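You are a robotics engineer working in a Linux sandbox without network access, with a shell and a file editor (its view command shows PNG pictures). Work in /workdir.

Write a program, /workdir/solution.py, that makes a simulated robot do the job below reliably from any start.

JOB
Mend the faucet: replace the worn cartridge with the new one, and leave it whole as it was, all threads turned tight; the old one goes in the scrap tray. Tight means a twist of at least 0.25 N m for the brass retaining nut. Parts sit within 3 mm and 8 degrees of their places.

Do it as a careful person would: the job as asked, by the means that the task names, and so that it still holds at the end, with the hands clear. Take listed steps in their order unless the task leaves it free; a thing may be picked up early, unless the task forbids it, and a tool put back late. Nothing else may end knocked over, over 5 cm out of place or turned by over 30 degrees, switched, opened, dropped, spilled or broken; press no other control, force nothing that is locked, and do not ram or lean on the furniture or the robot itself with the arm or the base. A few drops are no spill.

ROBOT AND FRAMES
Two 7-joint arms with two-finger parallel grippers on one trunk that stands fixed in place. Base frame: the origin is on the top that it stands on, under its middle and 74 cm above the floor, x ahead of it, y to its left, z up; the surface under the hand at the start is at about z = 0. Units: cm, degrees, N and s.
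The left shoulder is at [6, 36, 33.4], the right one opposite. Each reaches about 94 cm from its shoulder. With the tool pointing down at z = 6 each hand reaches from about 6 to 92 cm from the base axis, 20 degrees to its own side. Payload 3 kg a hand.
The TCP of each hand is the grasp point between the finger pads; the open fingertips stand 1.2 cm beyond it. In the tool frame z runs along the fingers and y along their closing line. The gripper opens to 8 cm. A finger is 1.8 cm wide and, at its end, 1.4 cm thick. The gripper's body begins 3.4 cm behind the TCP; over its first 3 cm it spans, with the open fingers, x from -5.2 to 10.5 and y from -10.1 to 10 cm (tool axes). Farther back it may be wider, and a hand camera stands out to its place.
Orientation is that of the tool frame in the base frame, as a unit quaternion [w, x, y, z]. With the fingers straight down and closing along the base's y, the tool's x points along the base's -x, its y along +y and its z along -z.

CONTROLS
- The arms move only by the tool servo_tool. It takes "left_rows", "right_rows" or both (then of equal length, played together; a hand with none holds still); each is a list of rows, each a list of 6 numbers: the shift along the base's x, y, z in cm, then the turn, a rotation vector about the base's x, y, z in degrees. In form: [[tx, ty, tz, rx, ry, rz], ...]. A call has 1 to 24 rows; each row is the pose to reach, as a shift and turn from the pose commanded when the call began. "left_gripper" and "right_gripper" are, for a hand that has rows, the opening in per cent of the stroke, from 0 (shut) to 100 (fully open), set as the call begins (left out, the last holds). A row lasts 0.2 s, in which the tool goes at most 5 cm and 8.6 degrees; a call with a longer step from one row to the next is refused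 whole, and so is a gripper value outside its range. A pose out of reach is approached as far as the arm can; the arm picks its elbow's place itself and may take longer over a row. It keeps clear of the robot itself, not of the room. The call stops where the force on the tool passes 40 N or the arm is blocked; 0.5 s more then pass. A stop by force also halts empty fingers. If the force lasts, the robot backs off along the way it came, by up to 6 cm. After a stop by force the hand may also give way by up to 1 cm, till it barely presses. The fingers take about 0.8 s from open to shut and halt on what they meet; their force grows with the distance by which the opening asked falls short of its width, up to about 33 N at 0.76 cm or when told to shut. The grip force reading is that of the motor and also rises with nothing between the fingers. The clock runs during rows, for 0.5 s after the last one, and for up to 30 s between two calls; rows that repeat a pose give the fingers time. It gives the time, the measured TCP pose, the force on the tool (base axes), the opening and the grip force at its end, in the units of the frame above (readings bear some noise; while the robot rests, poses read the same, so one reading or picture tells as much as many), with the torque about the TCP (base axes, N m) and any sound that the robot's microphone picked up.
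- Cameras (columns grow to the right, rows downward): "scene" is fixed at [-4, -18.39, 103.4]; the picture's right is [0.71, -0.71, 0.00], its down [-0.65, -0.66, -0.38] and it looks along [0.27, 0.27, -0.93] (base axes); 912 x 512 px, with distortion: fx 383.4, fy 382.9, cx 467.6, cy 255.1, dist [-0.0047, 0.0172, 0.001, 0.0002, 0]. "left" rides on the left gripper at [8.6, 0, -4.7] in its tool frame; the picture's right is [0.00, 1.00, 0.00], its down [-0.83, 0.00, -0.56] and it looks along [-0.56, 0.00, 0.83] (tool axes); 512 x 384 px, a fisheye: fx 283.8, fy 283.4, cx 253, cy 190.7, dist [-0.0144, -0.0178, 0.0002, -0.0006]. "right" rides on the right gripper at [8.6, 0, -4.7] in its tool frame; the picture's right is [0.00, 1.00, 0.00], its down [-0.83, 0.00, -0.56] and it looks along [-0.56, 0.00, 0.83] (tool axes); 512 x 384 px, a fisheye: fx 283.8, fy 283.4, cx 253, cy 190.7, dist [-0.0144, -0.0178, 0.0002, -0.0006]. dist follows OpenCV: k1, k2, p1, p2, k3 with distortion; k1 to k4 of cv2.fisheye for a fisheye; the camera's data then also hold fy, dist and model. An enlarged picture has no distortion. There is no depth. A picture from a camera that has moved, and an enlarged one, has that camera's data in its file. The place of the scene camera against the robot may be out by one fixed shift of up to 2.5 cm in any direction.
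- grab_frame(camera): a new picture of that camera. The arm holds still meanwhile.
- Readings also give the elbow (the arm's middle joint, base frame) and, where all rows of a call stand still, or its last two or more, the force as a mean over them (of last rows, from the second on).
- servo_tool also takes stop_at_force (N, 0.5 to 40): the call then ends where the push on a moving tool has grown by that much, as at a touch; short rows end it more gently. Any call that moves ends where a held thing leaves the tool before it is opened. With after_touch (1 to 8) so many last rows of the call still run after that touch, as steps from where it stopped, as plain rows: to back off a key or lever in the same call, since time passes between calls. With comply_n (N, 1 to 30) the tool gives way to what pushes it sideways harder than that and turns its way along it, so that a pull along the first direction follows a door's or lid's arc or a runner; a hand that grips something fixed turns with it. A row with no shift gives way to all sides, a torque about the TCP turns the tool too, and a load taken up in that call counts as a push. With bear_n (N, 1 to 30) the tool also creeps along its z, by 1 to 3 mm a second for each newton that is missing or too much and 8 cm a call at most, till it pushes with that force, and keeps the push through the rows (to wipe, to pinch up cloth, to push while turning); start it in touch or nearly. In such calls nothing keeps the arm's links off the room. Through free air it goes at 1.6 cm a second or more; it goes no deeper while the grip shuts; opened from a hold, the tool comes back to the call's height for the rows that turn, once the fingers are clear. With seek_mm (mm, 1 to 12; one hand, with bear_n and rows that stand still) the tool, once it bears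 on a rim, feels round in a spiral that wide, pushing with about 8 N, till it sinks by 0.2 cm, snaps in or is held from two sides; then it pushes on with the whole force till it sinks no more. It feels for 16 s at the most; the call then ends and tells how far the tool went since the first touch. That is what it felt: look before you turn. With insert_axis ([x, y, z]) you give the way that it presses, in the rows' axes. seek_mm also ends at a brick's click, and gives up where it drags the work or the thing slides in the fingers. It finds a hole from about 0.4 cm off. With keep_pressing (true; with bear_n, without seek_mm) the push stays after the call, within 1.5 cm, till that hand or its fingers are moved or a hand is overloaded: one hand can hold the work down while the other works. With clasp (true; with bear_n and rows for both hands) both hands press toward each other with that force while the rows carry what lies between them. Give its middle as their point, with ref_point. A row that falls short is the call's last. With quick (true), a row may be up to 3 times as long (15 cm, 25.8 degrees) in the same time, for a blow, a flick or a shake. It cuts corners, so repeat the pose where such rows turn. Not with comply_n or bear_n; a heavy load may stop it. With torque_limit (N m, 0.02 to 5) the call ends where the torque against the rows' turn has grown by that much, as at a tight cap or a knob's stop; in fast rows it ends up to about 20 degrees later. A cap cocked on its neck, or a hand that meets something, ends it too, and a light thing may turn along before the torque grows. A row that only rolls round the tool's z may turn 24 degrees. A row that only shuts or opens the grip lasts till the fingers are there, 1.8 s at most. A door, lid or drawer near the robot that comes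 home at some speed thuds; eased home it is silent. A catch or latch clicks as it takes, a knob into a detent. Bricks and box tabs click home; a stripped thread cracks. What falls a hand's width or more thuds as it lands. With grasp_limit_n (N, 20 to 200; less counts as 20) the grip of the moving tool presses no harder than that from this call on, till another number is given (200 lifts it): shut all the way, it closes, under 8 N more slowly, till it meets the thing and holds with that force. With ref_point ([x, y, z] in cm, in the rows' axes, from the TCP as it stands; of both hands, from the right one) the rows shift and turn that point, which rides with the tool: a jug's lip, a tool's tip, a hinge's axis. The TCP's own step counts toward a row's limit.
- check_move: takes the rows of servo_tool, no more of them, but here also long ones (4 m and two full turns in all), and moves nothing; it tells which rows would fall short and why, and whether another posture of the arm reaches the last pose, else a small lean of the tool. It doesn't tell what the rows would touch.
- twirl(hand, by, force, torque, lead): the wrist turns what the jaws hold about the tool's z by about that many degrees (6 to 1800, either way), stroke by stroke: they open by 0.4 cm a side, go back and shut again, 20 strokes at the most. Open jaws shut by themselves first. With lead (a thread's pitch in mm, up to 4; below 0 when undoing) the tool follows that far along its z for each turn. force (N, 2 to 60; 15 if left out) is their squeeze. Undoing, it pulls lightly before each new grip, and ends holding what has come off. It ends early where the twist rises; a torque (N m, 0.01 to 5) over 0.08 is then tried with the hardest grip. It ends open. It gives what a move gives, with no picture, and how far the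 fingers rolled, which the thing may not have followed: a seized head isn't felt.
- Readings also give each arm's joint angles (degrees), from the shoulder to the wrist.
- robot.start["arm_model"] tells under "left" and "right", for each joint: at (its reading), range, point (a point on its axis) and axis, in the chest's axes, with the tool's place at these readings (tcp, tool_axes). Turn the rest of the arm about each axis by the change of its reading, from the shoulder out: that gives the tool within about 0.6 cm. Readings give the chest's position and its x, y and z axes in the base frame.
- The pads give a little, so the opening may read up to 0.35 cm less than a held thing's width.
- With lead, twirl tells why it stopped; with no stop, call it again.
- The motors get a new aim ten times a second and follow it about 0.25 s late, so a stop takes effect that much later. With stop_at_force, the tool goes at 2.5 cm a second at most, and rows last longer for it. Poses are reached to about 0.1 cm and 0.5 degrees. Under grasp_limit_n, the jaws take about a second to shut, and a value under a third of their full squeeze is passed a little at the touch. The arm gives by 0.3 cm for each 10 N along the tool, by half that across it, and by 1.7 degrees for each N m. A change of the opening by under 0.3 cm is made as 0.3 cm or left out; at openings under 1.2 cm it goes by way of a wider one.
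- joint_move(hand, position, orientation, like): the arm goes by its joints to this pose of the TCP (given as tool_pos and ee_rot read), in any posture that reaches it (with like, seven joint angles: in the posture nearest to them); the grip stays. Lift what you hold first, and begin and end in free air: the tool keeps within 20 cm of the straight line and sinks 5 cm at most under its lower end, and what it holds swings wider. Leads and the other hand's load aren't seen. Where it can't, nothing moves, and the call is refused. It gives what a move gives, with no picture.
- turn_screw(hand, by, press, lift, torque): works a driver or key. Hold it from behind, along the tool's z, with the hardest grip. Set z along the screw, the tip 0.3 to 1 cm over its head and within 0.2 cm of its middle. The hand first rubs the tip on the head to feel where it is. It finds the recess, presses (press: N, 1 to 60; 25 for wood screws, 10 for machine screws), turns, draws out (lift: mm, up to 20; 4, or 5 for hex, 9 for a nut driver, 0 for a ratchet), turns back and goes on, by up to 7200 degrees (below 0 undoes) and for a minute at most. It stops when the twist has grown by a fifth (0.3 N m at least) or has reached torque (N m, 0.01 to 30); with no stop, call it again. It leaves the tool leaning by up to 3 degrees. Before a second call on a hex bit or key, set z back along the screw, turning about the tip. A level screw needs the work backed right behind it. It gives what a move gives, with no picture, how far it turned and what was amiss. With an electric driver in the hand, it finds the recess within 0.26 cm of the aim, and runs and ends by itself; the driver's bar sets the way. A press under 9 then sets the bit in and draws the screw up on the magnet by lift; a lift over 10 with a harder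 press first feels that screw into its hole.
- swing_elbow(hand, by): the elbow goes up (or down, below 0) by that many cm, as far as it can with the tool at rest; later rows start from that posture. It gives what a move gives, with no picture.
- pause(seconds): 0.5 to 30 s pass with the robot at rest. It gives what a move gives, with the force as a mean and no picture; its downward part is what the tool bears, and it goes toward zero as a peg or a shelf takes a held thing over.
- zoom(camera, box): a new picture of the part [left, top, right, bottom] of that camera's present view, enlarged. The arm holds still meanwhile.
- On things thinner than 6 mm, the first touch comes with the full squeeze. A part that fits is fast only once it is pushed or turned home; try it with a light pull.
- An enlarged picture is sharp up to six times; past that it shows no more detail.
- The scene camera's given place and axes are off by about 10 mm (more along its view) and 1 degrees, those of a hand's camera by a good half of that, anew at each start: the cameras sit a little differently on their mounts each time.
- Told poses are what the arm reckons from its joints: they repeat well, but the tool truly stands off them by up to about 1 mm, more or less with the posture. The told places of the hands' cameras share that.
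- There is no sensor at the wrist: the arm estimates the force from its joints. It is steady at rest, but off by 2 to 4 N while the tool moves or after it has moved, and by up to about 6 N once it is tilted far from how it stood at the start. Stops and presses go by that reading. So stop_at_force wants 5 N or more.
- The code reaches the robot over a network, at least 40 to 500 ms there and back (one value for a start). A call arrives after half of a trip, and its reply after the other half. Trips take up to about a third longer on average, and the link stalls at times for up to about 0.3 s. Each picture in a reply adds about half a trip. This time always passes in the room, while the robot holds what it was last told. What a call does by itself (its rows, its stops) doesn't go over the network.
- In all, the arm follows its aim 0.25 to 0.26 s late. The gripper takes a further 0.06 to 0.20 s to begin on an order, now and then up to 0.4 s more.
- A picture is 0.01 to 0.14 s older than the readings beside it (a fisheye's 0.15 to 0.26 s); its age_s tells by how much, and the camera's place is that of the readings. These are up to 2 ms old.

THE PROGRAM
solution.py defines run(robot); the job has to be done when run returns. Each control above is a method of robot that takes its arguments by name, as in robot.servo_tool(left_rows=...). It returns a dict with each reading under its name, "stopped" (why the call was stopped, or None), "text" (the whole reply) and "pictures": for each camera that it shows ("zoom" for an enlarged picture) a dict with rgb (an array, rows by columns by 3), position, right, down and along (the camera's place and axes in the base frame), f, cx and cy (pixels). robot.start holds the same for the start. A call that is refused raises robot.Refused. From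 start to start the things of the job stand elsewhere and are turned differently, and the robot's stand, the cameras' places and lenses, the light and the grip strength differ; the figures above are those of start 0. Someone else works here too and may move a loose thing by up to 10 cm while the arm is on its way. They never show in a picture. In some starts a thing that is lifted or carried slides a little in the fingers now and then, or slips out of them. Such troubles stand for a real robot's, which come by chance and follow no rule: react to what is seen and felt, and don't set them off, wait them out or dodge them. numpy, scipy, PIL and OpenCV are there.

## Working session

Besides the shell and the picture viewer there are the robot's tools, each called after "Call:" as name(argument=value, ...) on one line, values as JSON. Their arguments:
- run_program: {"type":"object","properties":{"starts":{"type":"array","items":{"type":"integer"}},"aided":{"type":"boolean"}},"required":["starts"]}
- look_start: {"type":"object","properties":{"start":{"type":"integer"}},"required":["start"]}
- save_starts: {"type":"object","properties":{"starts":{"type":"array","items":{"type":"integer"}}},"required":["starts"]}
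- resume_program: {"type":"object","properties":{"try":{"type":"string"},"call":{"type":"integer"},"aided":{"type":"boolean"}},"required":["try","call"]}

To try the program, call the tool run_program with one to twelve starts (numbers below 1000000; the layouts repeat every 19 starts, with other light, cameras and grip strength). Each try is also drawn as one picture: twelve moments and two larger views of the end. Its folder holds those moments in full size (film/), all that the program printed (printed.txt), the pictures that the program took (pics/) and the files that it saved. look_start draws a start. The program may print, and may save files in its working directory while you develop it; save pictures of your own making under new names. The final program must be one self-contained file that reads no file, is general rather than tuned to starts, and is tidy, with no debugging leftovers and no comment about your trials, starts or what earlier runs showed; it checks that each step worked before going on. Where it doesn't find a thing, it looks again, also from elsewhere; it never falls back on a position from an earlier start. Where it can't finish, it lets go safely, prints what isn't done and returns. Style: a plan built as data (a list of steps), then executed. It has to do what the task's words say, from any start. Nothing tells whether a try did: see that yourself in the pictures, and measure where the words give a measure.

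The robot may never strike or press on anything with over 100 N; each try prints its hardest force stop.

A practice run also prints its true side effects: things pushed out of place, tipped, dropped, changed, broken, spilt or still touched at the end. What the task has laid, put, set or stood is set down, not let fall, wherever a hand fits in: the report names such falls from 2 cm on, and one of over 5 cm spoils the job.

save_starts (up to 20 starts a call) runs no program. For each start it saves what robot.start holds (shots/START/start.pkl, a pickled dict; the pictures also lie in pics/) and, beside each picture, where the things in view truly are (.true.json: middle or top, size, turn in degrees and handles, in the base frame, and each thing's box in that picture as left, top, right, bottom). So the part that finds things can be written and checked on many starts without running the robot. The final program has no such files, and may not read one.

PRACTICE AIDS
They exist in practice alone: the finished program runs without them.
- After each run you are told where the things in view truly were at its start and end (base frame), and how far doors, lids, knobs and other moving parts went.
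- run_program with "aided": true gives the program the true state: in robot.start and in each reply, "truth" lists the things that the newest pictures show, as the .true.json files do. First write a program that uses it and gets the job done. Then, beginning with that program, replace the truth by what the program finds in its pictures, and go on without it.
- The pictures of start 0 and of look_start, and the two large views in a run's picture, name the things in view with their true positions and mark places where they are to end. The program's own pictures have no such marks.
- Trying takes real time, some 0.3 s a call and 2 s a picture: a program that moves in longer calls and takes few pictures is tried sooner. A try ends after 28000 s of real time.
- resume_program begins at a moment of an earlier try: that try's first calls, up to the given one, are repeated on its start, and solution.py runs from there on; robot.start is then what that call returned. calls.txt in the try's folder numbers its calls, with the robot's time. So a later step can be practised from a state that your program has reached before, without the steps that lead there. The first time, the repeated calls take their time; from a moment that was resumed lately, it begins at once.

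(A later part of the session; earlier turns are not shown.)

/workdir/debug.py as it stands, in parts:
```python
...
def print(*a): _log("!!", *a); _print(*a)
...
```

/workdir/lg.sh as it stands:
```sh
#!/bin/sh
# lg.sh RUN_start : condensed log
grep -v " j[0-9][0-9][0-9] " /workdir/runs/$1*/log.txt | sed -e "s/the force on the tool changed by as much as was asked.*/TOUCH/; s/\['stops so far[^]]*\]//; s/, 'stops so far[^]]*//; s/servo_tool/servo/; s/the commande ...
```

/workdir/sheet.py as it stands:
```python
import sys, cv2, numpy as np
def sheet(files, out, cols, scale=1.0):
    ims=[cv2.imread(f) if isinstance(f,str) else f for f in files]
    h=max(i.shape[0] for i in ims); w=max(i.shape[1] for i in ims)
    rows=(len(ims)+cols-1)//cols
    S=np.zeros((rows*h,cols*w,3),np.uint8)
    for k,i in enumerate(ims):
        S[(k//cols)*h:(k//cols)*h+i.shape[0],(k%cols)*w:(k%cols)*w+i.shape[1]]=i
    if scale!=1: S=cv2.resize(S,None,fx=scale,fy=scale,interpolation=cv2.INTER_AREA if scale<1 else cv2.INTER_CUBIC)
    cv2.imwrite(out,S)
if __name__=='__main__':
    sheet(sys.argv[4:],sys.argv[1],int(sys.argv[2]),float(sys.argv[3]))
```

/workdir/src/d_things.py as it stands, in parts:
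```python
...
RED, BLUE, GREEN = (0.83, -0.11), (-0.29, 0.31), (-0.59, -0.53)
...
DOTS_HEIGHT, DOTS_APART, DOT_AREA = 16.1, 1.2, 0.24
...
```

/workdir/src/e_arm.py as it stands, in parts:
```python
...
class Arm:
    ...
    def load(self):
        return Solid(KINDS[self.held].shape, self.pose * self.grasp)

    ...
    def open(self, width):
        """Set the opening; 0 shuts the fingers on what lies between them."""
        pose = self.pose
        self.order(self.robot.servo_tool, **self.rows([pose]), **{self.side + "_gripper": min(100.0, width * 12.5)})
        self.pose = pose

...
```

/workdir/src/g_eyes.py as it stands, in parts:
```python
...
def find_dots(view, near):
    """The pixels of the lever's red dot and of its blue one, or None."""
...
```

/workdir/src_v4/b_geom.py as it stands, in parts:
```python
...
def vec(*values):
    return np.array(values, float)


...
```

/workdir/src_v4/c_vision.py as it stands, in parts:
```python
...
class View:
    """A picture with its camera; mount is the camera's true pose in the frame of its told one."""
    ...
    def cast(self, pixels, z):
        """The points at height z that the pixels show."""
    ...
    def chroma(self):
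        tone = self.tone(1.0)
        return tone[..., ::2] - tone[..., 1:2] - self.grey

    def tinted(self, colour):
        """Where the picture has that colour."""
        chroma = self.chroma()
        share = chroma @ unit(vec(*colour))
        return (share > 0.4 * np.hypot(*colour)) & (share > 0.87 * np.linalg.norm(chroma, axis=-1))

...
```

```bash
cd /workdir; cat src/i_job.py
```

```text
# ---------------------------------------------------------------- the job

class Job:
    """The steps of the repair. Each one can be begun anew after a setback."""

    def __init__(self, robot):
        self.robot = robot
        self.room = Room()
        self.pilot = Pilot(robot, self.room)
        self.eyes, self.planner = Eyes(self.pilot), Planner(self.pilot)
        self.overview, self.lost = [], {}

    @property
    def arm(self):
        return self.pilot.arm

    def make_way(self, _):
        for arm in self.pilot.arms:
            arm.move([arm.pose.moved(max(0, HIGH - arm.pose.p[2]) * UP)])
            arm.sweep(arm.rest)

    def survey(self, _):
        """Look over the bench from high up until the faucet, the tray and the leaflet are found."""
        arm = self.arm
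        for place in ((28, -3), (34, 14), (38, -16)):
            for yaw in (0, 90, 180):
                arm.sweep(Pose((*place, HIGH), turn(rz=yaw) @ DOWN))
                self.overview.append(arm.look())
            arm.grey = np.median([view.chroma() + view.grey for view in self.overview], axis=(0, 1, 2))
            self.overview = [View(view.picture, arm.mount, arm.grey, view.fingers) for view in self.overview]
            for name, step in (("faucet", 0.7), ("tray", 0.7), ("leaflet", 1.5)):
                if name not in self.room.poses and (name == "faucet" or "faucet" in self.room.poses):
                    centre, span = (vec(50, 0, 0), 24) if name == "leaflet" else (vec(28, 0, 0), 36)
                    match = self.eyes.spot(self.overview[-3:], name, centre, span, step)
                    if match.support > 0.5 * SURE:
                        self.room.poses[name] = match.pose
            if {"faucet", "tray", "leaflet"} <= set(self.room.poses):
                break
        if not {"faucet", "tray"} <= set(self.room.poses):
            raise Setback("the faucet or the tray is nowhere to be seen")
        self.assemble()
        left = self.pilot.arms[1]
        left.choose_rest(max(38, self.room.poses["faucet"].p[1] + 38))
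        left.sweep(left.rest)

    def assemble(self):
        self.room.poses["barrel"] = self.room.poses["faucet"]
        self.room.poses.update({name: self.room.seat(name) for name in STACK})

    def calibrate(self, side):
        self.pilot.use(next(arm for arm in self.pilot.arms if arm.side == side))
        arm = self.arm
        if not self.pilot.face(self.room.poses["faucet"].p + DOTS_HEIGHT * UP, 20, 30) or arm is not self.arm:
            raise Setback(f"the {side} camera doesn't get to the faucet")
        view = arm.look()
        arm.grey = np.median(view.chroma() + view.grey, axis=(0, 1))
        views = self.eyes.calibrate()
        if side == "right":
            self.overview = [View(view.picture, arm.mount, arm.grey, view.fingers) for view in self.overview]
            for name, step in (("faucet", 0.3), ("tray", 0.3), ("leaflet", 0.9)):
                if name in self.room.poses:
                    match = self.eyes.spot(self.overview, name, self.room.poses[name].p, 6 * step, step)
                    self.room.poses[name] = match.pose or self.room.poses[name]
            self.assemble()
            match = self.eyes.judge(views, "dome", [self.room.poses["dome"]], STANDING, 0.4)
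            if match.support < SURE:
                raise Setback("the dome can't be made out")
            self.room.poses["faucet"] = Pose(match.pose.p * [1, 1, 0], turn(rz=self.room.poses["faucet"].yaw))
            self.assemble()
            self.room.poses["lever"] *= Pose(R=turn(ry=-4))

    def find(self, name):
        match = self.eyes.spot(self.overview, name, vec(24, -5, 0), 30, 0.4, [UPRIGHT])
        if match.pose is None or not self.eyes.inspect(name, match.pose(core_of(KINDS[name].shape))):
            self.eyes.locate(name, self.room.poses["faucet"].p)

    def recover(self):
        """Get back to empty fingers in free air, with every part's place known."""
        arm = self.arm
        if arm.held and not arm.holds() and not self.caught():
            self.lost[arm.held] = arm.load().pose.p
            arm.held = None
        if arm.exit:
            if not arm.held:
                arm.open(max(arm.width, min(8.0, arm.gripped + 1.6)))
            self.leave()
        for arm in self.pilot.arms:
            if arm.held:
                self.pilot.use(arm)
                self.put_away()
        for name in list(self.lost):
            self.eyes.locate(name, self.lost[name])
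            del self.lost[name]

    def caught(self):
        """Whether the fingers have shut on a thinner piece of a cartridge that slid in them."""
        arm, name = self.arm, self.arm.held
        if KINDS[name].shape is CARTRIDGE:
            arm.held = None
            arm.open(0)
            arm.held = name
            for grip in (STEM, NECK):
                if abs(arm.width - grip.width) < 0.45:
                    arm.gripped = arm.width
                    arm.grasp *= Pose((arm.grasp.inverse().p[2] - grip.z) * UP)
                    self.eyes.measure_load()
        return arm.holds()

    def leave(self):
        """Draw the hand out to free air as it is turned; there, roll the wrist back if it is near its stop."""
        arm = self.arm
        arm.move([Pose(arm.exit.p, arm.pose.R)], 1.0)
        arm.exit = None
        if arm.joints(arm.pose) is None or arm.joints(arm.pose.moved(4 * UP)) is None:
            roll = np.clip(MIDDLE[6] - arm.angles[6], -60, 60)
            arm.move([arm.pose * Pose(R=turn(rz=roll * arm.sign))])

    def put_away(self):
        """Set the part in the fingers down at a free spot; if there is no way to any, lower it where the hand is."""
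        arm = self.arm
        for goal, over in self.planner.resting_places():
            if self.pilot.travel(over):
                return self.set_down(goal)
        if self.pilot.margin > NARROW:
            raise Impasse(f"there is no place for the {arm.held}")
        arm.exit = arm.pose
        arm.move([arm.pose.moved(-arm.pose.p[2] * UP)], 0.25, touch=6)
        self.release()

    def reach_for(self, name, transfer):
        """Bring the open fingers round the part, with a last look at it as soon as it is in sight."""
        arm, room, planned = transfer.arm, self.room, self.room.poses[name]
        arm.gripped = transfer.grip.width
        arm.open(opening(transfer.grip))
        if not self.pilot.travel(transfer.over_pick):
            raise Impasse(f"there is no way to the {name}")
        self.lost[name], arm.exit = room.core(name), transfer.over_pick
        way = [transfer.over_pick, *dense([transfer.over_pick, transfer.pick], 1.0)]
        lookout = next((pose for pose in way if self.eyes.would_see(name, pose)), way[-1])
        met = lookout is not way[0] and arm.move([lookout], 0.5, touch=8)
        if met or not self.eyes.check(name):
            raise Setback(f"the {name} isn't where it was")
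        pick = room.poses[name] * planned.inverse() * transfer.pick
        arm.exit = pick.moved(transfer.over_pick.p - transfer.pick.p)
        arm.move([pick.moved(lookout.p - transfer.pick.p)])
        if arm.move([pick], 0.5, touch=8):
            raise Setback(f"the hand met something on its way to the {name}")

    def close_on(self, name, grip):
        arm = self.arm
        arm.open(0)
        if abs(arm.width - grip.width) > 0.45:
            raise Setback(f"the fingers didn't close on the {name}")
        arm.held, arm.gripped, arm.grasp = name, arm.width, arm.pose.inverse() * self.room.poses.pop(name)

    def pick(self, name, transfer):
        """Take the part and bring it over its new place; return the pose that it is to have there."""
        arm, room, grip = transfer.arm, self.room, transfer.grip
        goal = transfer.place * transfer.pick.inverse() * room.poses[name]
        self.reach_for(name, transfer)
        pick = arm.pose
        if name == "nut" and room.on_faucet(name):
            self.unscrew()
            room.poses[name] = arm.pose * pick.inverse() * room.poses[name]
        self.close_on(name, grip)
        del self.lost[name]
        arm.move([arm.pose.moved(0.8 * unit(arm.exit.p - arm.pose.p))], 0.2)
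        self.leave()
        if not self.pilot.travel(transfer.over_place):
            raise Impasse(f"there is no way on with the {name}")
        return goal

    def unscrew(self):
        """Turn the nut until a light pull lifts it off its thread."""
        arm, loose = self.arm, self.room.poses["nut"].p[2] > KINDS["nut"].seat + 0.3
        for _ in range(5):
            if loose:
                arm.open(0)
                if not arm.move([arm.pose.moved(UP)], 0.15, touch=12):
                    return
            loose = arm.order(self.robot.twirl, hand=arm.side, by=-720, force=60, lead=-THREAD_PITCH_MM)["stopped"]
        raise Setback("the nut doesn't come off its thread")

    def hand_over(self, _):
        """Pass the held part to the other hand, which takes it from its top and then stands it on the bench."""
        pilot, giver, name = self.pilot, self.arm, self.arm.held
        self.measure_load()
        meeting = next((meeting for meeting in islice(self.planner.meetings(), 8) if pilot.travel(meeting[0])), None)
        if meeting is None:
            raise Impasse(f"the hands find no place to pass the {name}")
        self.measure_load()
        self.room.poses[name] = giver.load().pose
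        pilot.change_hands()
        taker, grip, pick = self.arm, meeting[1], self.room.poses[name] * meeting[2]
        taker.gripped = grip.width
        taker.open(opening(grip))
        if not pilot.travel(backed_off(pick)):
            raise Setback(f"the {taker.side} hand doesn't get to the {name}")
        taker.exit = taker.pose
        if taker.move([pick], 0.5, touch=10):
            raise Setback(f"the hand met something on its way to the {name}")
        self.close_on(name, grip)
        taker.exit, giver.exit, giver.held = None, backed_off(giver.pose), None
        pilot.change_hands()
        self.recover()

    def measure_load(self):
        view = self.eyes.measure_load()
        if not view:
            raise Setback(f"the {self.arm.held} can't be made out in the fingers")
        return view

    def release(self):
        arm = self.arm
        name, self.room.poses[arm.held], arm.held = arm.held, arm.load().pose, None
        self.lost[name] = self.room.core(name)
        arm.open(arm.gripped + 1.6)
        self.leave()

    def set_down(self, goal):
        """Lower the held part to the goal until it touches, and let go."""
        arm, name = self.arm, self.arm.held
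        self.eyes.measure_load()
        place, floor = goal * arm.grasp.inverse(), goal(KINDS[name].shape.skin)[:, 2].min()

        def height(tool):
            lowest = np.r_[tool(fingers(round(arm.width, 1)).skin), (tool * arm.grasp)(KINDS[name].shape.skin)]
            return lowest[:, 2].min() - floor

        place, arm.exit = place.moved(-height(place) * UP), arm.pose
        met = arm.move([place.moved(0.8 * UP)], 0.5, touch=8) or arm.move([place.moved(-2 * UP)], 0.12, touch=6)
        if not met or abs(height(arm.pose)) > 0.45 and self.eyes.measure_load() and height(arm.pose) > 0.45:
            raise Setback(f"the {name} doesn't come to stand where it should")
        self.release()
        if goal.lean < 2:
            self.room.poses[name] = Pose(self.room.poses[name].p * [1, 1, 0] + goal.p * UP, turn(rz=self.room.poses[name].yaw))
            if self.eyes.check(name):
                del self.lost[name]
        self.recover()

    def lower(self, pose):
        """Lower the held part, placed and turned like that pose, into the faucet until it touches."""
        below = pose.moved((KINDS[self.arm.held].seat - 0.4 - pose.p[2]) * UP)
        self.arm.move([below * self.arm.grasp.inverse()], 0.12, touch=6)

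    def is_down(self):
        """Whether the held part is as deep as it sinks by itself. If it seems not, it may have slid in the fingers."""
        arm = self.arm
        height = KINDS[arm.held].seat + {"nut": 0.9, "ring": 0.8, "dome": 0.4}.get(arm.held, 0.2)
        if arm.load().pose.p[2] > height:
            self.eyes.measure_load()
        return arm.load().pose.p[2] <= height

    def seat(self, goal):
        """Line the held part up with the faucet, lower it home and let go."""
        arm, name = self.arm, self.arm.held
        kind, arm.exit = KINDS[name], arm.pose
        for height in (arm.load().pose.p[2] - 0.3, kind.mouth + 0.9, kind.mouth + 0.4):
            guide, support = self.eyes.judge([self.measure_load()], kind.guide, [self.room.poses[kind.guide]], FIXED, 0.25)
            if support > SURE:
                R = turn(rz=guide.yaw) if kind.shape is CARTRIDGE else goal.R
                goal = Pose(guide.p * [1, 1, 0] + kind.seat * UP, R)
            above = goal.moved((min(height, arm.load().pose.p[2]) - kind.seat) * UP)
            if arm.move([above * arm.grasp.inverse()], 0.4, touch=8):
                raise Setback(f"the {name} met something over the faucet")
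        self.lower(goal)
        if not self.is_down():
            arm.press(10, seek=3)
        for twist in (5, -5, 10, -10) if kind.repeat == 360 else (0,):
            if not self.is_down():
                turned = Pose(arm.load().pose.p + 0.7 * UP, turn(rz=twist) @ goal.R)
                arm.move([arm.pose.moved(0.7 * UP), turned * arm.grasp.inverse()], 0.3)
                self.lower(turned)
        if not self.is_down():
            raise Setback(f"the {name} doesn't go home")
        if name == "dome":
            arm.press(28)
        self.release()
        if self.eyes.check(name):
            del self.lost[name]
        self.recover()

    def move_to(self, name, goals, finish):
        """Carry the part to one of the goals and finish there; tell whether any hand could."""
        twist = -1 if name == "nut" and self.room.on_faucet(name) else 0
        transfer = self.planner.transfer(name, goals, twist, to_pass=finish == self.hand_over)
        if transfer:
            finish(self.pick(name, transfer))
        return bool(transfer)

    def shift(self, name):
        """Stand the part at a free spot, if need be by way of the other hand; failing that, lay it there as it lies."""
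        spots, lean = self.planner.free_spots(), 90 * round(self.room.poses[name].lean / 90)
        ways = [(0, self.set_down)] + [(lean, self.hand_over), (lean, self.set_down)] * bool(lean)
        moved = any(self.move_to(name, self.planner.onto(name, spots, end), finish) for end, finish in ways)
        if lean or not moved:
            self.lost[name] = self.room.core(name)
        if not moved:
            self.nudge(name)
        self.recover()

    def nudge(self, name):
        """With the fingertips, tip over or drag out a part that can't be gripped as it lies."""
        stroke = not self.room.on_faucet(name) and self.planner.nudge(name)
        if not stroke:
            raise Impasse(f"no hand can move the {name}")
        self.reach_for(name, stroke)
        arm, start = self.arm, self.arm.pose
        arm.move([start.moved(-0.5 * UP)], 0.12, touch=7)
        arm.move([arm.pose.moved(stroke.place.p - stroke.pick.p)], 0.3, touch=25)
        arm.move([arm.pose.moved(UP), start.moved(UP)], 1.0)

    def take_off(self, name):
        if self.room.on_faucet(name):
            self.shift(name)

    def scrap(self, name):
        for _ in range(4):
            self.eyes.find_tray()
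            if self.room.in_tray(name):
                return
            spots = self.room.poses["tray"](grid(1.5, 1.5)[[4, 1, 3, 5, 7]] + 0.4 * UP)
            lean = 0 if self.room.poses[name].lean < 45 else 90
            if not self.move_to(name, self.planner.onto(name, spots, lean), self.set_down):
                self.shift(name)
        raise Setback(f"the {name} isn't in the tray")

    def seated(self, name):
        offset = self.room.seat(name).inverse() * self.room.poses[name]
        return (np.hypot(*offset.p[:2]) < 0.3 and offset.p[2] < (1.0 if name == "nut" else 0.25) and offset.lean < 7
                and (KINDS[name].repeat != 360 or abs(offset.yaw) < 7))

    def install(self, name):
        for _ in range(5):
            if self.seated(name):
                return
            if not self.move_to(name, self.planner.into_faucet(name), self.seat):
                self.shift(name)
        raise Setback(f"the {name} isn't in its seat")

    def tighten(self, name):
        self.install(name)
        transfer = self.planner.transfer(name, lambda arm, pick: [(0, self.room.poses[name])], 1)
        if not transfer:
            raise Impasse(f"no hand gets to the {name}")
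        self.reach_for(name, transfer)
        arm = self.arm
        for _ in range(4):
            reply = arm.order(self.robot.twirl, hand=arm.side, by=720, force=60, torque=0.45, lead=THREAD_PITCH_MM)
            if reply["stopped"]:
                break
        self.recover()
        if "rose to the torque" not in (reply["stopped"] or ""):
            raise Setback(f"the {name} didn't come tight: {reply['stopped']}")
        if self.room.poses[name].p[2] > KINDS[name].seat + 0.25:
            raise Setback(f"the {name} is tight, but not down")

    def finish(self, _):
        self.pilot.withdraw()


Step = namedtuple("Step", "text action thing")
PLAN = [
    Step("make way", Job.make_way, None),
    Step("survey the bench", Job.survey, None),
    Step("calibrate the right camera", Job.calibrate, "right"),
    Step("calibrate the left camera", Job.calibrate, "left"),
    Step("find the new cartridge", Job.find, "new cartridge"),
    Step("take off the lever", Job.take_off, "lever"),
    Step("take off the dome", Job.take_off, "dome"),
    Step("unscrew the nut", Job.take_off, "nut"),
    Step("take off the ring", Job.take_off, "ring"),
    Step("put the worn cartridge in the tray", Job.scrap, "worn cartridge"),
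    Step("put in the new cartridge", Job.install, "new cartridge"),
    Step("put on the ring", Job.install, "ring"),
    Step("put on the nut", Job.install, "nut"),
    Step("tighten the nut", Job.tighten, "nut"),
    Step("snap on the dome", Job.install, "dome"),
    Step("put on the lever", Job.install, "lever"),
    Step("take the hands away", Job.finish, None),
]
TRIES = 8


def carry_out(job, step):
    """Try the step until it is done; after each impasse, the arms may pass things more closely."""
    job.pilot.margin = USUAL
    for _ in range(TRIES):
        try:
            job.recover()
            step.action(job, step.thing)
            return True
        except Setback as setback:
            print(f"{step.text}: {setback}")
            job.pilot.margin = max(NARROW, job.pilot.margin - 0.3 * isinstance(setback, Impasse))
    return False


def run(robot):
    job = Job(robot)
    for number, step in enumerate(PLAN):
        if not carry_out(job, step):
            job.lost.clear()
            carry_out(job, PLAN[-1])
            print("Not done:", "; ".join(left.text for left in PLAN[number:]))
            return
    print("The faucet is mended.")
```

```bash
cd /workdir; cat src/f_routes.py; cat debug.py; cat dev.py; cat resume.py
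```

```text
# ---------------------------------------------------------------- ways through the room

ROOMY, WIDE, USUAL, NARROW = 2.4, 1.1, 0.8, 0.25
TO_LIFT, TO_SET_DOWN = -0.4, 0.5


class Pilot:
    """Leads one arm at a time through the room, while the other one waits, as a rule at its rest."""

    def __init__(self, robot, room):
        self.room = room
        self.arms = [Arm(robot, side) for side in ("right", "left")]
        self.arm, self.trail, self.keep_out, self.margin = self.arms[0], [], [], USUAL

    def other(self, arm):
        return self.arms[arm is self.arms[0]]

    def clearance(self, arm, points, *without):
        """How near the points of an arm come to anything; none at all counts as touching."""
        if points is None:
            return 0.0
        solids = self.other(arm).solids + self.keep_out + self.room.solids(*without)
        return min(gap_to(solids, points, 2.5).min(), points[:, 2].min() + 0.13)

    def route(self, arm, start, goal, width, load=None):
        """The stations of a way that keeps clear of everything, or None.

        If need be it leads over the faucet, or back to a station by which the arm has come.
        """
        way = self.hop(arm, start, goal, width, load)
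        middle = Pose(self.room.poses["faucet"].p + vec(4, 0, 28), turn(rz=90 * arm.sign) @ DOWN)
        for station in [middle, *(self.trail if start is self.arm.pose else [])]:
            if way is None:
                second = self.hop(arm, station, goal, width, load)
                first = second and self.hop(arm, start, station, width, load)
                way = first and first + second
        return way

    def hop(self, arm, start, goal, width, load):
        """The stations of a low way up, across and down, or None. A tight start may be left, if it gets no tighter."""
        def gap(*stations):
            frames = arm.passage(stations, 2.0)
            if frames is None or any(arm.is_barred(tool) for _, _, tool in frames if np.linalg.norm(tool.p - start.p) > 6):
                return -np.inf
            return self.clearance(arm, np.concatenate([arm.body(links, width, load) for links in frames]))

        least = min(self.margin, gap(start, start) - 0.1)
        best, way = max(least, NARROW) - 0.1, None
        for height in (0, *np.arange(min(start.p[2], goal.p[2]) + 3, HIGH, 4), HIGH):
            up, over = (pose.moved((height - pose.p[2]) * UP) if height > pose.p[2] + 0.5 else pose for pose in (start, goal))
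            across = gap(up, over)
            if across > best + 0.1 and gap(over, goal) > self.margin and gap(start, up) > least:
                best, way = across, [pose for pose in dict.fromkeys([up, over, goal]) if pose is not start]
            if best > ROOMY - 0.1:
                break
        return way

    def shaft(self, arm, pose, width, name, grasp, leeway):
        """The pose in free air from which the hand goes straight in to that one, or None if there is no room.

        On one of the two ways the fingers are open, and on the other they bring the part, which needs the leeway.
        """
        shape = KINDS[name].shape
        around = [Solid(shape, pose * grasp)]
        threaded = np.linalg.norm((pose * grasp).p[:2] - self.room.poses["faucet"].p[:2]) < 2.5
        across = unit(np.cross(UP, pose.R[:, 1]))
        slants = [-pose.R[:, 2]] * int(pose.R[2, 2] > -0.97) + [unit(UP + across), unit(UP - across)]
        for out in [UP] + slants * (not threaded):
            for rise in np.arange(0, 24, 1.0):
                here = pose.moved(rise * out)
                hand = arm.body_at(here, width)
                gap = self.clearance(arm, hand, name)
                if gap < NARROW or arm.is_barred(here) or not arm.goes_smoothly(here, here.moved(2 * out)):
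                    break
                free = gap_to(around, hand).min()
                carried = gap_to(self.room.solids(name), (here * grasp)(shape.skin), 2.5).min()
                if free < 0.15 or (rise and carried < leeway and not threaded):
                    break
                if rise >= 4 and min(gap, carried, free) > WIDE:
                    return here
        return None

    def use(self, arm):
        if arm is not self.arm:
            self.withdraw()
            self.arm, self.trail = arm, []

    def change_hands(self):
        """Go on with the other arm, while this one waits where it is."""
        self.arm.wait_at(self.arm.pose)
        self.arm, self.trail = self.other(self.arm), []

    def withdraw(self):
        arm = self.arm
        if np.linalg.norm(arm.pose.p - arm.rest.p) > 1 and not self.travel(arm.rest):
            self.rise()
            if not self.travel(arm.rest):
                raise Impasse(f"the {arm.side} arm finds no way back")
        arm.wait_at(arm.rest)

    def rise(self):
        """Go straight up, as far as it gets no tighter, to where the joints have room to swing."""
        arm = self.arm
        poses = [arm.pose.moved(lift * UP) for lift in np.arange(0, HIGH - 8 - arm.pose.p[2], 2)]
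        gaps = [self.clearance(arm, arm.body_at(pose, arm.width, arm.cargo())) for pose in poses]
        free = list(takewhile(lambda gap: gap > np.clip(gaps[0] - 0.1, 0.1, WIDE), gaps[1:]))
        if free:
            arm.sweep(poses[len(free)], keep_posture=True)

    def travel(self, goal):
        """Go to the goal if there is a way that the arm can follow; tell whether it went."""
        arm = self.arm
        if abs(arm.angles[2]) > 40:
            self.rise()
        way = self.route(arm, arm.pose, goal, arm.width, arm.cargo())
        if way is None or not arm.reaches(way):
            return False
        self.trail = [arm.pose, *way[:-1]][::-1]
        for station in way:
            arm.sweep(station)
        return True

    def viewpoint(self, arm, point, distance, slant, yaw):
        """The upright tool pose whose camera sees the point from that distance and slant, on the side set by yaw."""
        R = turn(rz=yaw) @ DOWN
        eye = point + distance * turn(rz=yaw) @ turn(ry=-slant) @ UP
        return Pose(eye - R @ arm.lens.p, R)

    def face(self, point, distance, slant, name=None, unlike=()):
        """Bring a camera to see the point, from another side than the poses in unlike; tell whether one got there."""
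        choices = []
        for arm, further, yaw in product(self.arms, (0, 8, 16), range(0, 360, 30)):
            pose = self.viewpoint(arm, point, distance + further, slant, yaw)
            alike = sum(np.linalg.norm(turn_of(pose.R @ other.R.T)) < 80 for other in unlike)
            choices.append((arm.strain(pose) + arm.swing(pose) / 120 + further / 3 + 3 * (arm is not self.arm) + 6 * alike, arm, pose))
        targets = point + grid(1.5, 1.5)
        targets = targets[gap_to(self.room.solids(name), targets) > 0.1]
        for cost, arm, pose in sorted(choices, key=lambda choice: choice[0]):
            if cost == np.inf or self.clearance(arm, arm.body_at(pose, arm.width)) < WIDE:
                continue
            if not len(targets) or in_sight(targets, (pose * arm.lens).p, self.room.solids(name)).mean() > 0.75:
                self.use(arm)
                if self.travel(pose):
                    return True
        return False


# ======== development only
import time as _time, pickle as _pickle, os as _os
np.set_printoptions(precision=2, suppress=True, linewidth=170)
_T0 = _time.time(); _N = [0]; _TRUTH = {}; _CALLS = [0]
_NAMES = {"lever": "faucet lever", "dome": "trim dome", "nut": "brass retaining nut", "ring": "pressure ring",
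          "new cartridge": "cartridge", "tray": "scrap tray"}
def _p(pose): return f"{pose.p} y{pose.yaw:.1f} l{pose.lean:.1f}" if pose is not None else "None"
def _t(pose): return f"{pose.p} y{Pose(R=turn(*-tilt_between(-UP, pose.R[:, 2])) @ pose.R @ DOWN).yaw:.0f} l{180 - pose.lean:.0f}"
def _log(*a): _print(f"[{_CALLS[0]} {_time.time() - _T0:.0f}s]", *a, file=open("log.txt", "a"), flush=True)
_print = print
def print(*a): _log("!!", *a); _print(*a)
def _draw(view, solid, others, im, col):
    P, _ = outline(solid, view, max(.1, 5 / view.scale(solid.pose.p)), [*others, *view.fingers])
    for u in view.project(P):
        if view.frames(u, 0): cv2.circle(im, (int(u[0] * 8), int(u[1] * 8)), 6, col, -1, cv2.LINE_AA, 3)
_judge = Eyes.judge
def _judge2(self, views, name, guesses, doubt, reach, axes=None):
    m = _judge(self, views, name, guesses, doubt, reach, axes); _N[0] += 1
    t = _TRUTH.get(_NAMES.get(name, name)); extra = ""
    if t and m.pose is not None and "centre" in t:
        sh = KINDS[name].shape; extra = f"err {m.pose((sh.low + sh.high) / 2) - t['centre']} yaw {wrap(m.pose.yaw - t['yaw'] - 90):.0f}"
    _log(f"  j{_N[0]:03d} {name}: {_p(m.pose)} sup {m.support:.2f}", extra)
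    ims = []
    for v in views[:4]:
        im = v.rgb[:, :, ::-1].copy()
        pose = m.pose or (guesses[0] if guesses else None)
        if pose: _draw(v, Solid(KINDS[name].shape, pose), self.room.solids(name), im, (0, 255, 255) if m.pose else (0, 0, 255))
        cv2.putText(im, f"{_N[0]} {name} {m.support:.2f}", (4, 20), 0, .7, (0, 255, 0), 2)
        ims.append(cv2.copyMakeBorder(im, 0, 512 - im.shape[0], 0, 512 - im.shape[1], 0))
    if ims: cv2.imwrite(f"j{_N[0]:03d}.jpg", np.hstack(ims))
    pp = lambda p: None if p is None else (p.p, p.R)
    _pickle.dump(dict(name=name, pose=pp(m.pose), support=m.support, doubt=doubt, reach=reach, axes=axes, truth=t, guesses=[pp(g) for g in guesses],
        room={k: pp(p) for k, p in self.room.poses.items()}, width=self.pilot.arm.width, tool=pp(self.pilot.arm.pose), held=self.pilot.arm.held,
        grasp=pp(self.pilot.arm.grasp), views=[({**v.picture, "rgb": cv2.imencode(".jpg", v.rgb, [1, 96])[1]}, pp(v.told.inverse() * v.pose), v.grey, [pp(f.pose) for f in v.fingers]) for v in views]), open(f"j{_N[0]:03d}.pkl", "wb"))
    return m
Eyes.judge = _judge2
_transfer = Planner.transfer
def _transfer2(self, name, goals, *a, **k):
    c = _CALLS[0]; t = _transfer(self, name, goals, *a, **k)
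    _log(f" plan {name} ({_CALLS[0] - c} calls):", t and f"{t.arm.side} w{t.grip.width} pick {_t(t.pick)} -> {_t(t.place)}")
    return t
Planner.transfer = _transfer2
_cal = Eyes.calibrate
def _cal2(self):
    r = _cal(self); a = self.pilot.arm; _log(" mount", a.mount.p, turn_of(a.mount.R), "views", len(r), "lens", a.lens.p, "grey", a.grey); return r
Eyes.calibrate = _cal2
_carry = carry_out
def carry_out(job, step):
    _log("STEP", PLAN_ALL.index(step), step.text); pp = lambda p: (p.p.tolist(), p.R.tolist())
    if _STATE and not job.room.poses:
        job.room.poses = {k: Pose(*v) for k, v in _STATE["room"].items()}; job.pilot.arm = job.pilot.arms[_STATE["arm"]]; job.pilot.arms[1].choose_rest(_STATE.get("rest", 38))
        for a, (m, l, g) in zip(job.pilot.arms, _STATE["arms"]): a.mount = Pose(*m); a.lens = Pose(*l); a.lenses = [a.lens] * 20; a.grey = vec(*g)
    _pickle.dump(dict(calls=_CALLS[0], rest=float(job.pilot.arms[1].rest.p[1]), room={k: pp(v) for k, v in job.room.poses.items()}, arm=job.pilot.arms.index(job.arm), head=list(map(float, job.robot.start["pictures"]["scene"]["position"])),
        arms=[(pp(a.mount), pp(a.lens), list(map(float, a.grey))) for a in job.pilot.arms]), open(f"state{PLAN_ALL.index(step)}.pkl", "wb"))
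    return _carry(job, step)
PLAN_ALL = list(PLAN); _STATE = None
class _Robot:
    def __init__(s, r): s._r = r; s.start = r.start; s.Refused = r.Refused
    def __getattr__(s, k):
        def call(**a):
            try: r = getattr(s._r, k)(**a); _CALLS[0] += 1
            except s.Refused as e: _CALLS[0] += 1; _log("    REFUSED", k, np.round(a.get("position", 0), 1), str(e)[:100]); raise
            for t in r.get("truth") or []: _TRUTH[t["name"]] = t
            h = a.get("hand") or ("left" if "left_rows" in a else "right")
            if k not in ("check_move", "zoom", "grab_frame", "pause"):
                w, x, y, z = r[h + "_ee_rot"]; P = Pose(r[h + "_tool_pos"], Rotation.from_quat([x, y, z, w]).as_matrix())
                open("trace.txt", "a").write(f"{_CALLS[0]} t{r['time_s']:.0f} {k[:5]} {h} {_t(P)} w{r[h + '_width']} J{r[h + '_joint angles']} E{r[h + '_elbow']} F{r[h + '_ft_force']} T{r[h + '_wrist_torque']}\n")
            if k == "check_move":
                if "every row" not in r["text"]: _log("    check:", r["text"][:170].replace("\n", " | "))
            elif k not in ("zoom", "grab_frame") and (r.get("stopped") or r.get("heard") or k not in ("servo_tool", "joint_move", "pause") or "bear_n" in a or a.get(h + "_gripper") == 0 or "out of reach" in r["text"]):
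                more = [l for l in r["text"].split("\n") if l and not l.startswith(("left_", "right_", "chest", "time", "head", "stopped", "heard", "truth", "left joints", "right joints"))]
                _log(f"   {k} {h} p={r[h + '_tool_pos']} F={r[h + '_ft_force']} Tz={r[h + '_wrist_torque'][2]} w={r[h + '_width']}", (r.get("stopped") or "")[:110], r.get("heard") or "", str(more)[:260] if more else "")
            return r
        return call
_run = run
def run(robot):
    for t in robot.start.get("truth") or []: _TRUTH[t["name"]] = t
    r = _Robot(robot)
    if _STATE:
        r.start = dict(robot.start); pics = {"scene": {"position": _STATE["head"]}}
        for h in ("left", "right"): reply = r.grab_frame(camera=h); pics[h] = reply["pictures"][h]
        r.start = {**robot.pause(seconds=0.5), "pictures": pics}; _CALLS[0] += 1; _CALLS[0] += _STATE["calls"]
    _run(r); _log("end")
import glob, pickle, sys, time
for f in sorted(glob.glob('/workdir/src/[a-z]_*.py')): exec(compile(open(f).read(),f,'exec'))
from sheet import sheet
np.set_printoptions(precision=3, suppress=True, linewidth=170)
def draw(view, solid, others=(), im=None, col=(0,255,255), pitch=.12):
    im=view.rgb[:,:,::-1].copy() if im is None else im
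    P,T=outline(solid,view,pitch,[*others,*view.fingers])
    for u in view.project(P):
        if view.frames(u,0): cv2.circle(im,(int(u[0]*8),int(u[1]*8)),6,col,-1,cv2.LINE_AA,3)
    return im
import types
def J(run,n):
    """a judged moment: (data, views, room, eyes)"""
    d=pickle.load(open(glob.glob(f'/workdir/runs/{run}*')[0]+f'/j{n:03d}.pkl','rb'))
    room=Room(); room.poses={k:Pose(*v) for k,v in d['room'].items()}; V=[]
    for pic,m,grey,f in d['views']:
        own=[Solid(s,Pose(*p)) for s,p in zip([fingers(round(d['width'],1)),Shape(HAND.pieces[0],pitch=9),KINDS[d['held'] or 'ring'].shape],f)]
        V.append(View({**pic,'rgb':cv2.imdecode(pic['rgb'],1)},Pose(*m),grey,own))
    return d,V,room,Eyes(types.SimpleNamespace(room=room))
import sys,glob,pickle,os
# resume.py RUN STEP [LAST_STEP] [extra.py]
d=glob.glob(f'/workdir/runs/{sys.argv[1]}*')[0]; st=pickle.load(open(f'{d}/state{sys.argv[2]}.pkl','rb'))
last=int(sys.argv[3])+1 if len(sys.argv)>3 else 99
open('/workdir/stop.py','w').write(f'_STATE = {st!r}\nPLAN = PLAN[{sys.argv[2]}:{last}]\n'+(open(sys.argv[4]).read() if len(sys.argv)>4 else ''))
os.system('/workdir/build.sh d stop.py'); print('try',os.path.basename(d),'call',st['calls'])
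```

```bash
cd /workdir; ./lg.sh 045_start96 200 | head -70; ls runs/045_start96 | head -30; ls runs/045_start96/pics | head -60
```

```text
[0 0s] STEP 0 make way
[4 5s] STEP 1 survey the bench
[14 177s] STEP 2 calibrate the right camera
[58 235s] !! calibrate the right camera: the right camera doesn't see the dots of the lever
[102 288s] !! calibrate the right camera: the right camera doesn't see the dots of the lever
[146 346s] !! calibrate the right camera: the right camera doesn't see the dots of the lever
[190 410s] !! calibrate the right camera: the right camera doesn't see the dots of the lever
[234 469s] !! calibrate the right camera: the right camera doesn't see the dots of the lever
[278 524s] !! calibrate the right camera: the right camera doesn't see the dots of the lever
[322 588s] !! calibrate the right camera: the right camera doesn't see the dots of the lever
[366 646s] !! calibrate the right camera: the right camera doesn't see the dots of the lever
[366 646s] STEP 16 take the hands away
[368 650s] !! Not done: calibrate the right camera; calibrate the left camera; find the new cartridge; take off the lever; take off the dome; unscrew the nut; take off the ring; put the worn cartridge
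[368 650s] end
calls.txt
film
film.png
j001.jpg
j001.pkl
j002.jpg
j002.pkl
j003.jpg
j003.pkl
log.txt
pics
printed.txt
solution.py
state0.pkl
state1.pkl
state16.pkl
state2.pkl
trace.txt
000_left.json
000_left.png
000_right.json
000_right.png
000_scene.json
000_scene.png
008_right.json
008_right.png
012_right.json
012_right.png
016_right.json
016_right.png
022_right.json
022_right.png
027_zoom.json
027_zoom.png
031_zoom.json
031_zoom.png
036_zoom.json
036_zoom.png
040_zoom.json
040_zoom.png
045_zoom.json
045_zoom.png
049_zoom.json
049_zoom.png
054_zoom.json
054_zoom.png
059_zoom.json
059_zoom.png
063_zoom.json
063_zoom.png
068_zoom.json
068_zoom.png
072_right.json
072_right.png
077_zoom.json
077_zoom.png
081_zoom.json
081_zoom.png
086_zoom.json
086_zoom.png
090_zoom.json
090_zoom.png
095_zoom.json
095_zoom.png
099_zoom.json
099_zoom.png
104_zoom.json
104_zoom.png
108_zoom.json
108_zoom.png
113_zoom.json
113_zoom.png
117_zoom.json
117_zoom.png
122_right.json
122_right.png
126_zoom.json
126_zoom.png
```

```bash
cd /workdir; cat > t96.py <<'E'
from dev import *
import json
from PIL import Image
def pic(p):
    j=json.load(open(p+'.json')); j['rgb']=np.array(Image.open(p+'.png').convert('RGB')); return j
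R='runs/045_start96/pics/'
print(json.load(open(R+'027_zoom.json')))
w=View(pic(R+'022_right')); grey=np.median(w.chroma(),axis=(0,1)); print('grey',grey)
ims=[]
for n in ['027','031','036','040','045','049','054','059','063','068']:
    v=View(pic(R+n+'_zoom'),None,grey)
    out=[]
    im=v.rgb[:,:,::-1].copy()
    for colour in (vec(*RED)*0.6,BLUE):
        m=v.tinted(colour).astype(np.uint8)
        cs=cv2.findContours(m,cv2.RETR_LIST,cv2.CHAIN_APPROX_NONE)[0]
        cv2.drawContours(im,cs,-1,(0,255,0) if colour is BLUE else (0,255,255),1)
        o=[]
        for c in cs:
            rim=v.cast(c[:,0],DOTS_HEIGHT)[:,:2].astype(np.float32); mo=cv2.moments(rim)
            if mo['m00']>0.04: o.append((round(mo['m00']/DOT_AREA,2),round(cv2.minEnclosingCircle(rim)[1],2)))
        out.append(o)
    print(n,out,find_dots(v,vec(17,0,16.1)) is not None)
    ims.append(cv2.resize(im,(380,380)))
cv2.imwrite('v/a.png',np.vstack([np.hstack(ims[:5]),np.hstack(ims[5:])]))
E
OMP_NUM_THREADS=1 python3 t96.py
```

```text
{'position': [12.92, -4.37, 29.85], 'right': [-1.0, 0.002, 0.0007], 'down': [0.0021, 0.8277, 0.5611], 'along': [0.0006, 0.5611, -0.8277], 'f': 1041.8, 'cx': 587.2, 'cy': 580.6, 'age_s': 0.19}
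grey [-0.053  0.017]
027 [[(1.78, 0.39)], [(1.67, 0.37)]] False
031 [[(49.28, 2.71), (1.69, 0.38)], [(1.6, 0.37)]] True
036 [[(53.22, 2.92), (2.18, 0.44)], [(2.09, 0.43)]] False
040 [[(1.92, 0.4), (0.26, 0.53)], [(1.81, 0.39)]] False
045 [[(1.77, 0.39), (0.67, 0.35)], [(1.7, 0.38)]] False
049 [[(1.42, 0.34)], [(1.25, 0.32)]] True
054 [[(1.27, 3.03), (1.55, 0.36)], [(1.43, 0.34)]] True
059 [[(1.5, 0.35)], [(1.34, 0.33)]] True
063 [[(2.14, 0.44), (0.54, 0.29)], [(1.98, 0.42)]] False
068 [[(0.45, 0.37), (2.27, 0.45)], [(2.11, 0.43)]] False
```

View /workdir/v/a.png

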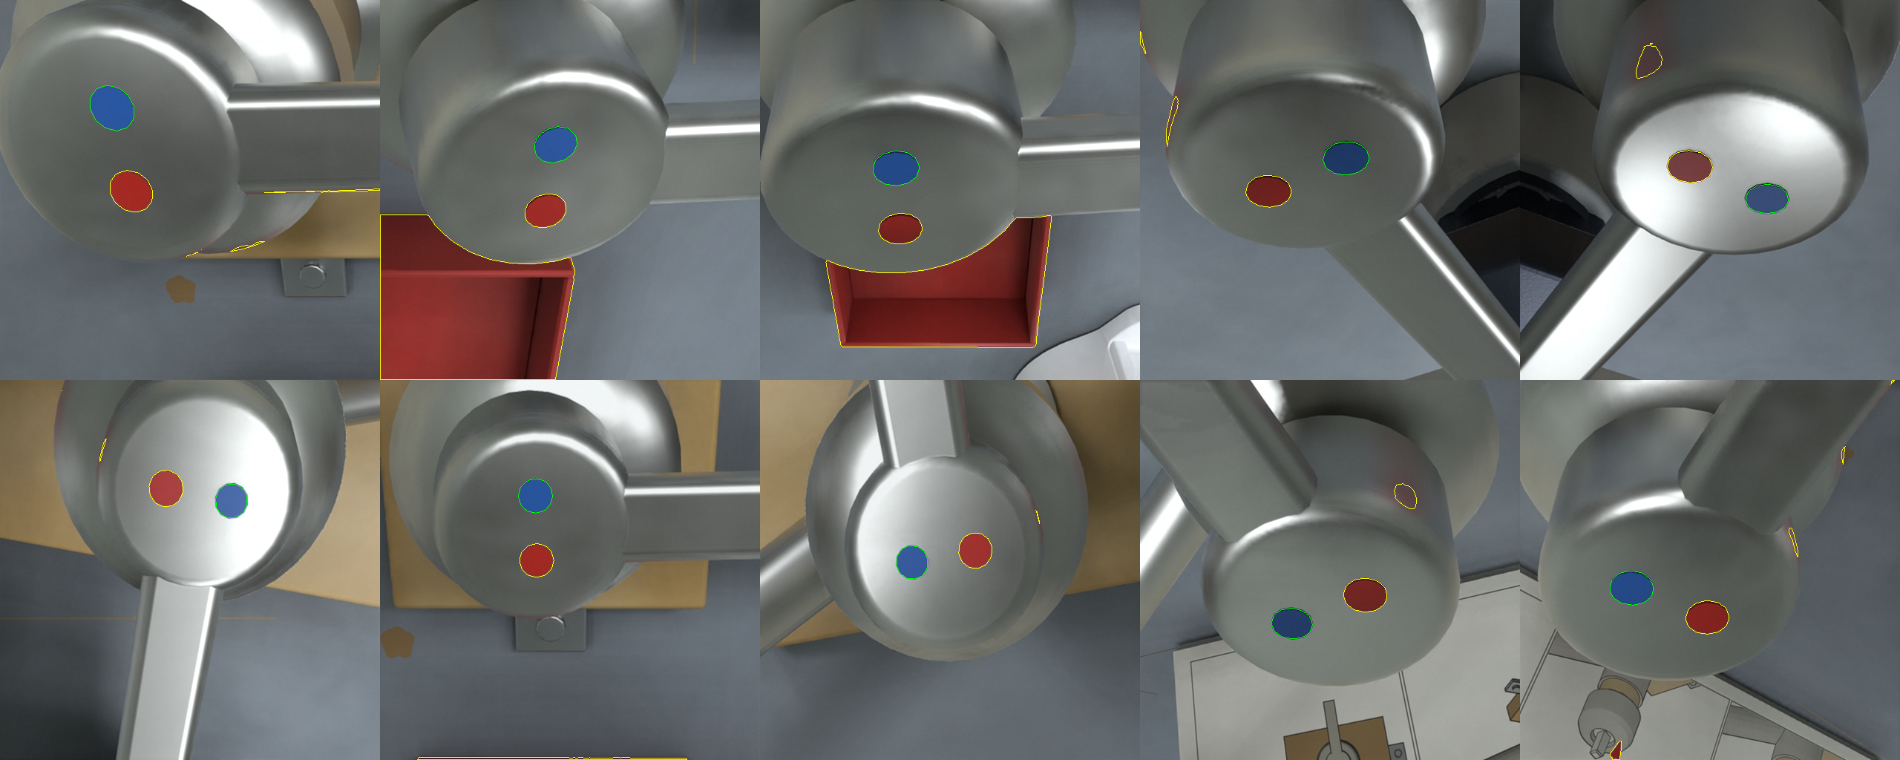

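Call:
save_starts(starts=[96])

```text
shots/96: start.pkl, pics/000_scene.true.json, pics/000_right.true.json, pics/000_left.true.json
```

```bash
cd /workdir; grep -h mount runs/04[3-5]_start*/log.txt | cut -c1-150 | head -70
```

```text
[58 209s]  mount [-0.36  0.25  0.26] [0.21 0.27 0.11] views 10 lens [ 8.59  0.01 -4.75] grey [ 0.   -0.03]
[104 372s]  mount [0.04 0.42 0.05] [-0.3   0.38 -0.05] views 10 lens [ 8.56  0.03 -4.71] grey [ 0.02 -0.05]
[58 267s]  mount [ 0.19 -0.49  0.67] [ 0.3  -0.33 -0.33] views 8 lens [ 8.59  0.02 -4.75] grey [-0.01 -0.02]
[104 470s]  mount [-0.34  0.44 -0.16] [-0.38  0.24 -0.04] views 10 lens [ 8.56  0.04 -4.7 ] grey [ 0.01 -0.04]
[58 235s]  mount [ 0.71 -0.17 -0.85] [-0.19 -0.58 -0.01] views 10 lens [ 8.6  -0.   -4.74] grey [ 0.01 -0.06]
[104 430s]  mount [ 0.15 -0.05 -0.3 ] [-0.37 -0.14  0.71] views 10 lens [ 8.62  0.   -4.7 ] grey [-0.02 -0.06]
[58 215s]  mount [ 0.6   0.11 -0.09] [-0.09  0.09 -0.38] views 10 lens [ 8.59  0.01 -4.76] grey [-0.01 -0.01]
[104 385s]  mount [-0.62  0.42  0.05] [-0.01  0.38 -0.63] views 10 lens [ 8.58  0.05 -4.7 ] grey [0.01 0.  ]
[58 233s]  mount [-0.33  0.33  0.48] [ 0.13 -0.09 -0.47] views 10 lens [ 8.58  0.01 -4.74] grey [-0.01 -0.04]
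[100 442s]  mount [-0.53 -0.09  0.48] [-0.36 -0.03  1.  ] views 9 lens [ 8.57  0.02 -4.71] grey [ 0.03 -0.04]
[58 224s]  mount [ 0.52  0.31 -0.24] [-0.37 -0.39 -0.04] views 10 lens [ 8.58 -0.01 -4.75] grey [-0.04  0.03]
[100 413s]  mount [-0.02 -0.23 -0.46] [ 0.62 -0.28 -0.04] views 9 lens [ 8.6  -0.01 -4.71] grey [-0.02 -0.04]
[58 231s]  mount [-0.18 -0.4  -0.76] [ 0.31 -0.69 -0.24] views 10 lens [ 8.58 -0.02 -4.75] grey [-0.01 -0.04]
[104 420s]  mount [ 0.17 -0.18 -0.6 ] [-0.53  0.18  0.28] views 10 lens [ 8.62 -0.03 -4.7 ] grey [ 0.02 -0.06]
[58 220s]  mount [ 0.2  -0.21  0.58] [ 0.16 -0.47  0.16] views 10 lens [ 8.59  0.01 -4.74] grey [-0.05  0.01]
[104 383s]  mount [ 0.1  -0.3   0.74] [-0.41  0.05  0.57] views 10 lens [ 8.58  0.03 -4.71] grey [-0.08  0.03]
[61 214s]  mount [ 0.43  0.34 -0.2 ] [ 0.23 -0.41 -0.13] views 10 lens [ 8.58 -0.01 -4.75] grey [-0.05 -0.01]
[107 397s]  mount [-0.14  0.17  0.55] [-0.17  0.63 -0.09] views 10 lens [ 8.6  -0.03 -4.71] grey [-0.03 -0.03]
[58 223s]  mount [ 0.45 -0.03 -0.06] [ 0.43  0.02 -0.24] views 10 lens [ 8.58 -0.   -4.74] grey [-0.   -0.01]
[104 394s]  mount [ 0.05  0.31 -0.55] [-0.11 -0.31  0.4 ] views 10 lens [ 8.6  -0.01 -4.7 ] grey [-0.01 -0.01]
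[58 222s]  mount [ 0.29 -0.47 -0.84] [ 0.14 -0.25  0.3 ] views 10 lens [ 8.57 -0.01 -4.74] grey [-0.   -0.02]
[100 404s]  mount [ 0.06  0.08 -0.23] [-0.56  0.37  0.24] views 9 lens [ 8.57 -0.02 -4.71] grey [-0.07 -0.02]
[58 207s]  mount [-0.06  0.17 -0.12] [-0.    0.11  0.5 ] views 10 lens [ 8.59 -0.   -4.75] grey [ 0.02 -0.03]
[104 408s]  mount [-0.61 -0.34 -0.43] [ 0.04  0.01 -0.01] views 10 lens [ 8.6   0.02 -4.7 ] grey [-0.01 -0.04]
[58 238s]  mount [-0.05 -0.92  0.2 ] [ 0.33  0.27 -0.13] views 10 lens [ 8.6   0.01 -4.75] grey [ 0.   -0.03]
[104 435s]  mount [-0.22 -0.32 -0.06] [-0.04 -0.05 -0.45] views 10 lens [ 8.6   0.04 -4.7 ] grey [-0.05  0.03]
[58 221s]  mount [ 0.39 -0.07  0.57] [0.29 0.2  0.01] views 10 lens [ 8.56 -0.01 -4.75] grey [-0.04 -0.02]
[100 408s]  mount [ 0.24  0.23 -0.33] [-0.14 -0.03 -0.07] views 9 lens [ 8.57 -0.02 -4.69] grey [-0.05 -0.01]
[58 230s]  mount [-0.43 -0.28  0.25] [-0.38 -0.06 -0.09] views 10 lens [ 8.57 -0.01 -4.74] grey [ 0.03 -0.08]
[104 415s]  mount [-0.67 -0.02  0.13] [ 0.22 -0.03 -0.39] views 10 lens [ 8.59 -0.03 -4.71] grey [ 0.01 -0.07]
[58 232s]  mount [ 0.28 -0.6  -0.66] [-0.14 -0.37  0.37] views 10 lens [ 8.58 -0.01 -4.75] grey [-0.02  0.  ]
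[104 415s]  mount [-0.51 -0.08 -0.83] [ 0.25  0.16 -0.2 ] views 10 lens [ 8.61 -0.01 -4.7 ] grey [-0.03  0.01]
[58 223s]  mount [0.26 0.2  0.61] [ 0.01 -0.29 -0.17] views 10 lens [ 8.58 -0.   -4.76] grey [-0.06 -0.  ]
[104 366s]  mount [-0.04  0.37  0.74] [0.22 0.34 0.41] views 10 lens [ 8.61 -0.01 -4.7 ] grey [-0.01 -0.03]
[58 226s]  mount [ 0.46 -0.47 -0.96] [0.41 0.27 0.56] views 10 lens [ 8.55 -0.   -4.75] grey [-0.01  0.  ]
[104 393s]  mount [ 0.68 -0.34 -0.13] [-0.47 -0.07  0.16] views 10 lens [ 8.56 -0.03 -4.7 ] grey [-0.01 -0.02]
[58 234s]  mount [-0.3   0.85 -0.07] [ 0.3   0.05 -0.17] views 10 lens [ 8.75  0.02 -4.63] grey [-0.03 -0.02]
[104 430s]  mount [-0.88 -0.41  0.44] [ 0.14  0.22 -0.55] views 10 lens [ 8.55  0.03 -4.7 ] grey [-0.05  0.01]
[58 233s]  mount [ 0.24 -0.01 -0.51] [-0.28  0.05  0.13] views 10 lens [ 8.58  0.   -4.75] grey [-0.07  0.  ]
[104 414s]  mount [ 0.36 -0.06  0.61] [-0.2   0.11  0.27] views 10 lens [ 8.56 -0.02 -4.71] grey [-0.05 -0.01]
[58 230s]  mount [-0.38 -0.13  1.  ] [0.57 0.26 0.18] views 9 lens [ 8.57  0.   -4.75] grey [-0.07  0.02]
[104 388s]  mount [-0.    0.64 -0.72] [ 0.07 -0.53  0.47] views 10 lens [ 8.55 -0.02 -4.7 ] grey [-0.07  0.03]
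[58 262s]  mount [-0.32  0.2   0.9 ] [-0.56  0.28  0.45] views 10 lens [ 8.56  0.01 -4.75] grey [-0.01 -0.02]
[104 455s]  mount [ 0.31  0.14 -1.16] [0.42 0.06 0.36] views 10 lens [ 8.53 -0.   -4.69] grey [-0.02 -0.01]
[58 237s]  mount [-0.29 -0.73 -0.48] [0.38 0.49 0.19] views 10 lens [ 8.58 -0.01 -4.75] grey [-0.02 -0.01]
[104 417s]  mount [ 0.05  0.27 -1.07] [-0.46  0.67 -0.31] views 10 lens [ 8.61 -0.01 -4.71] grey [ 0.01 -0.03]
```

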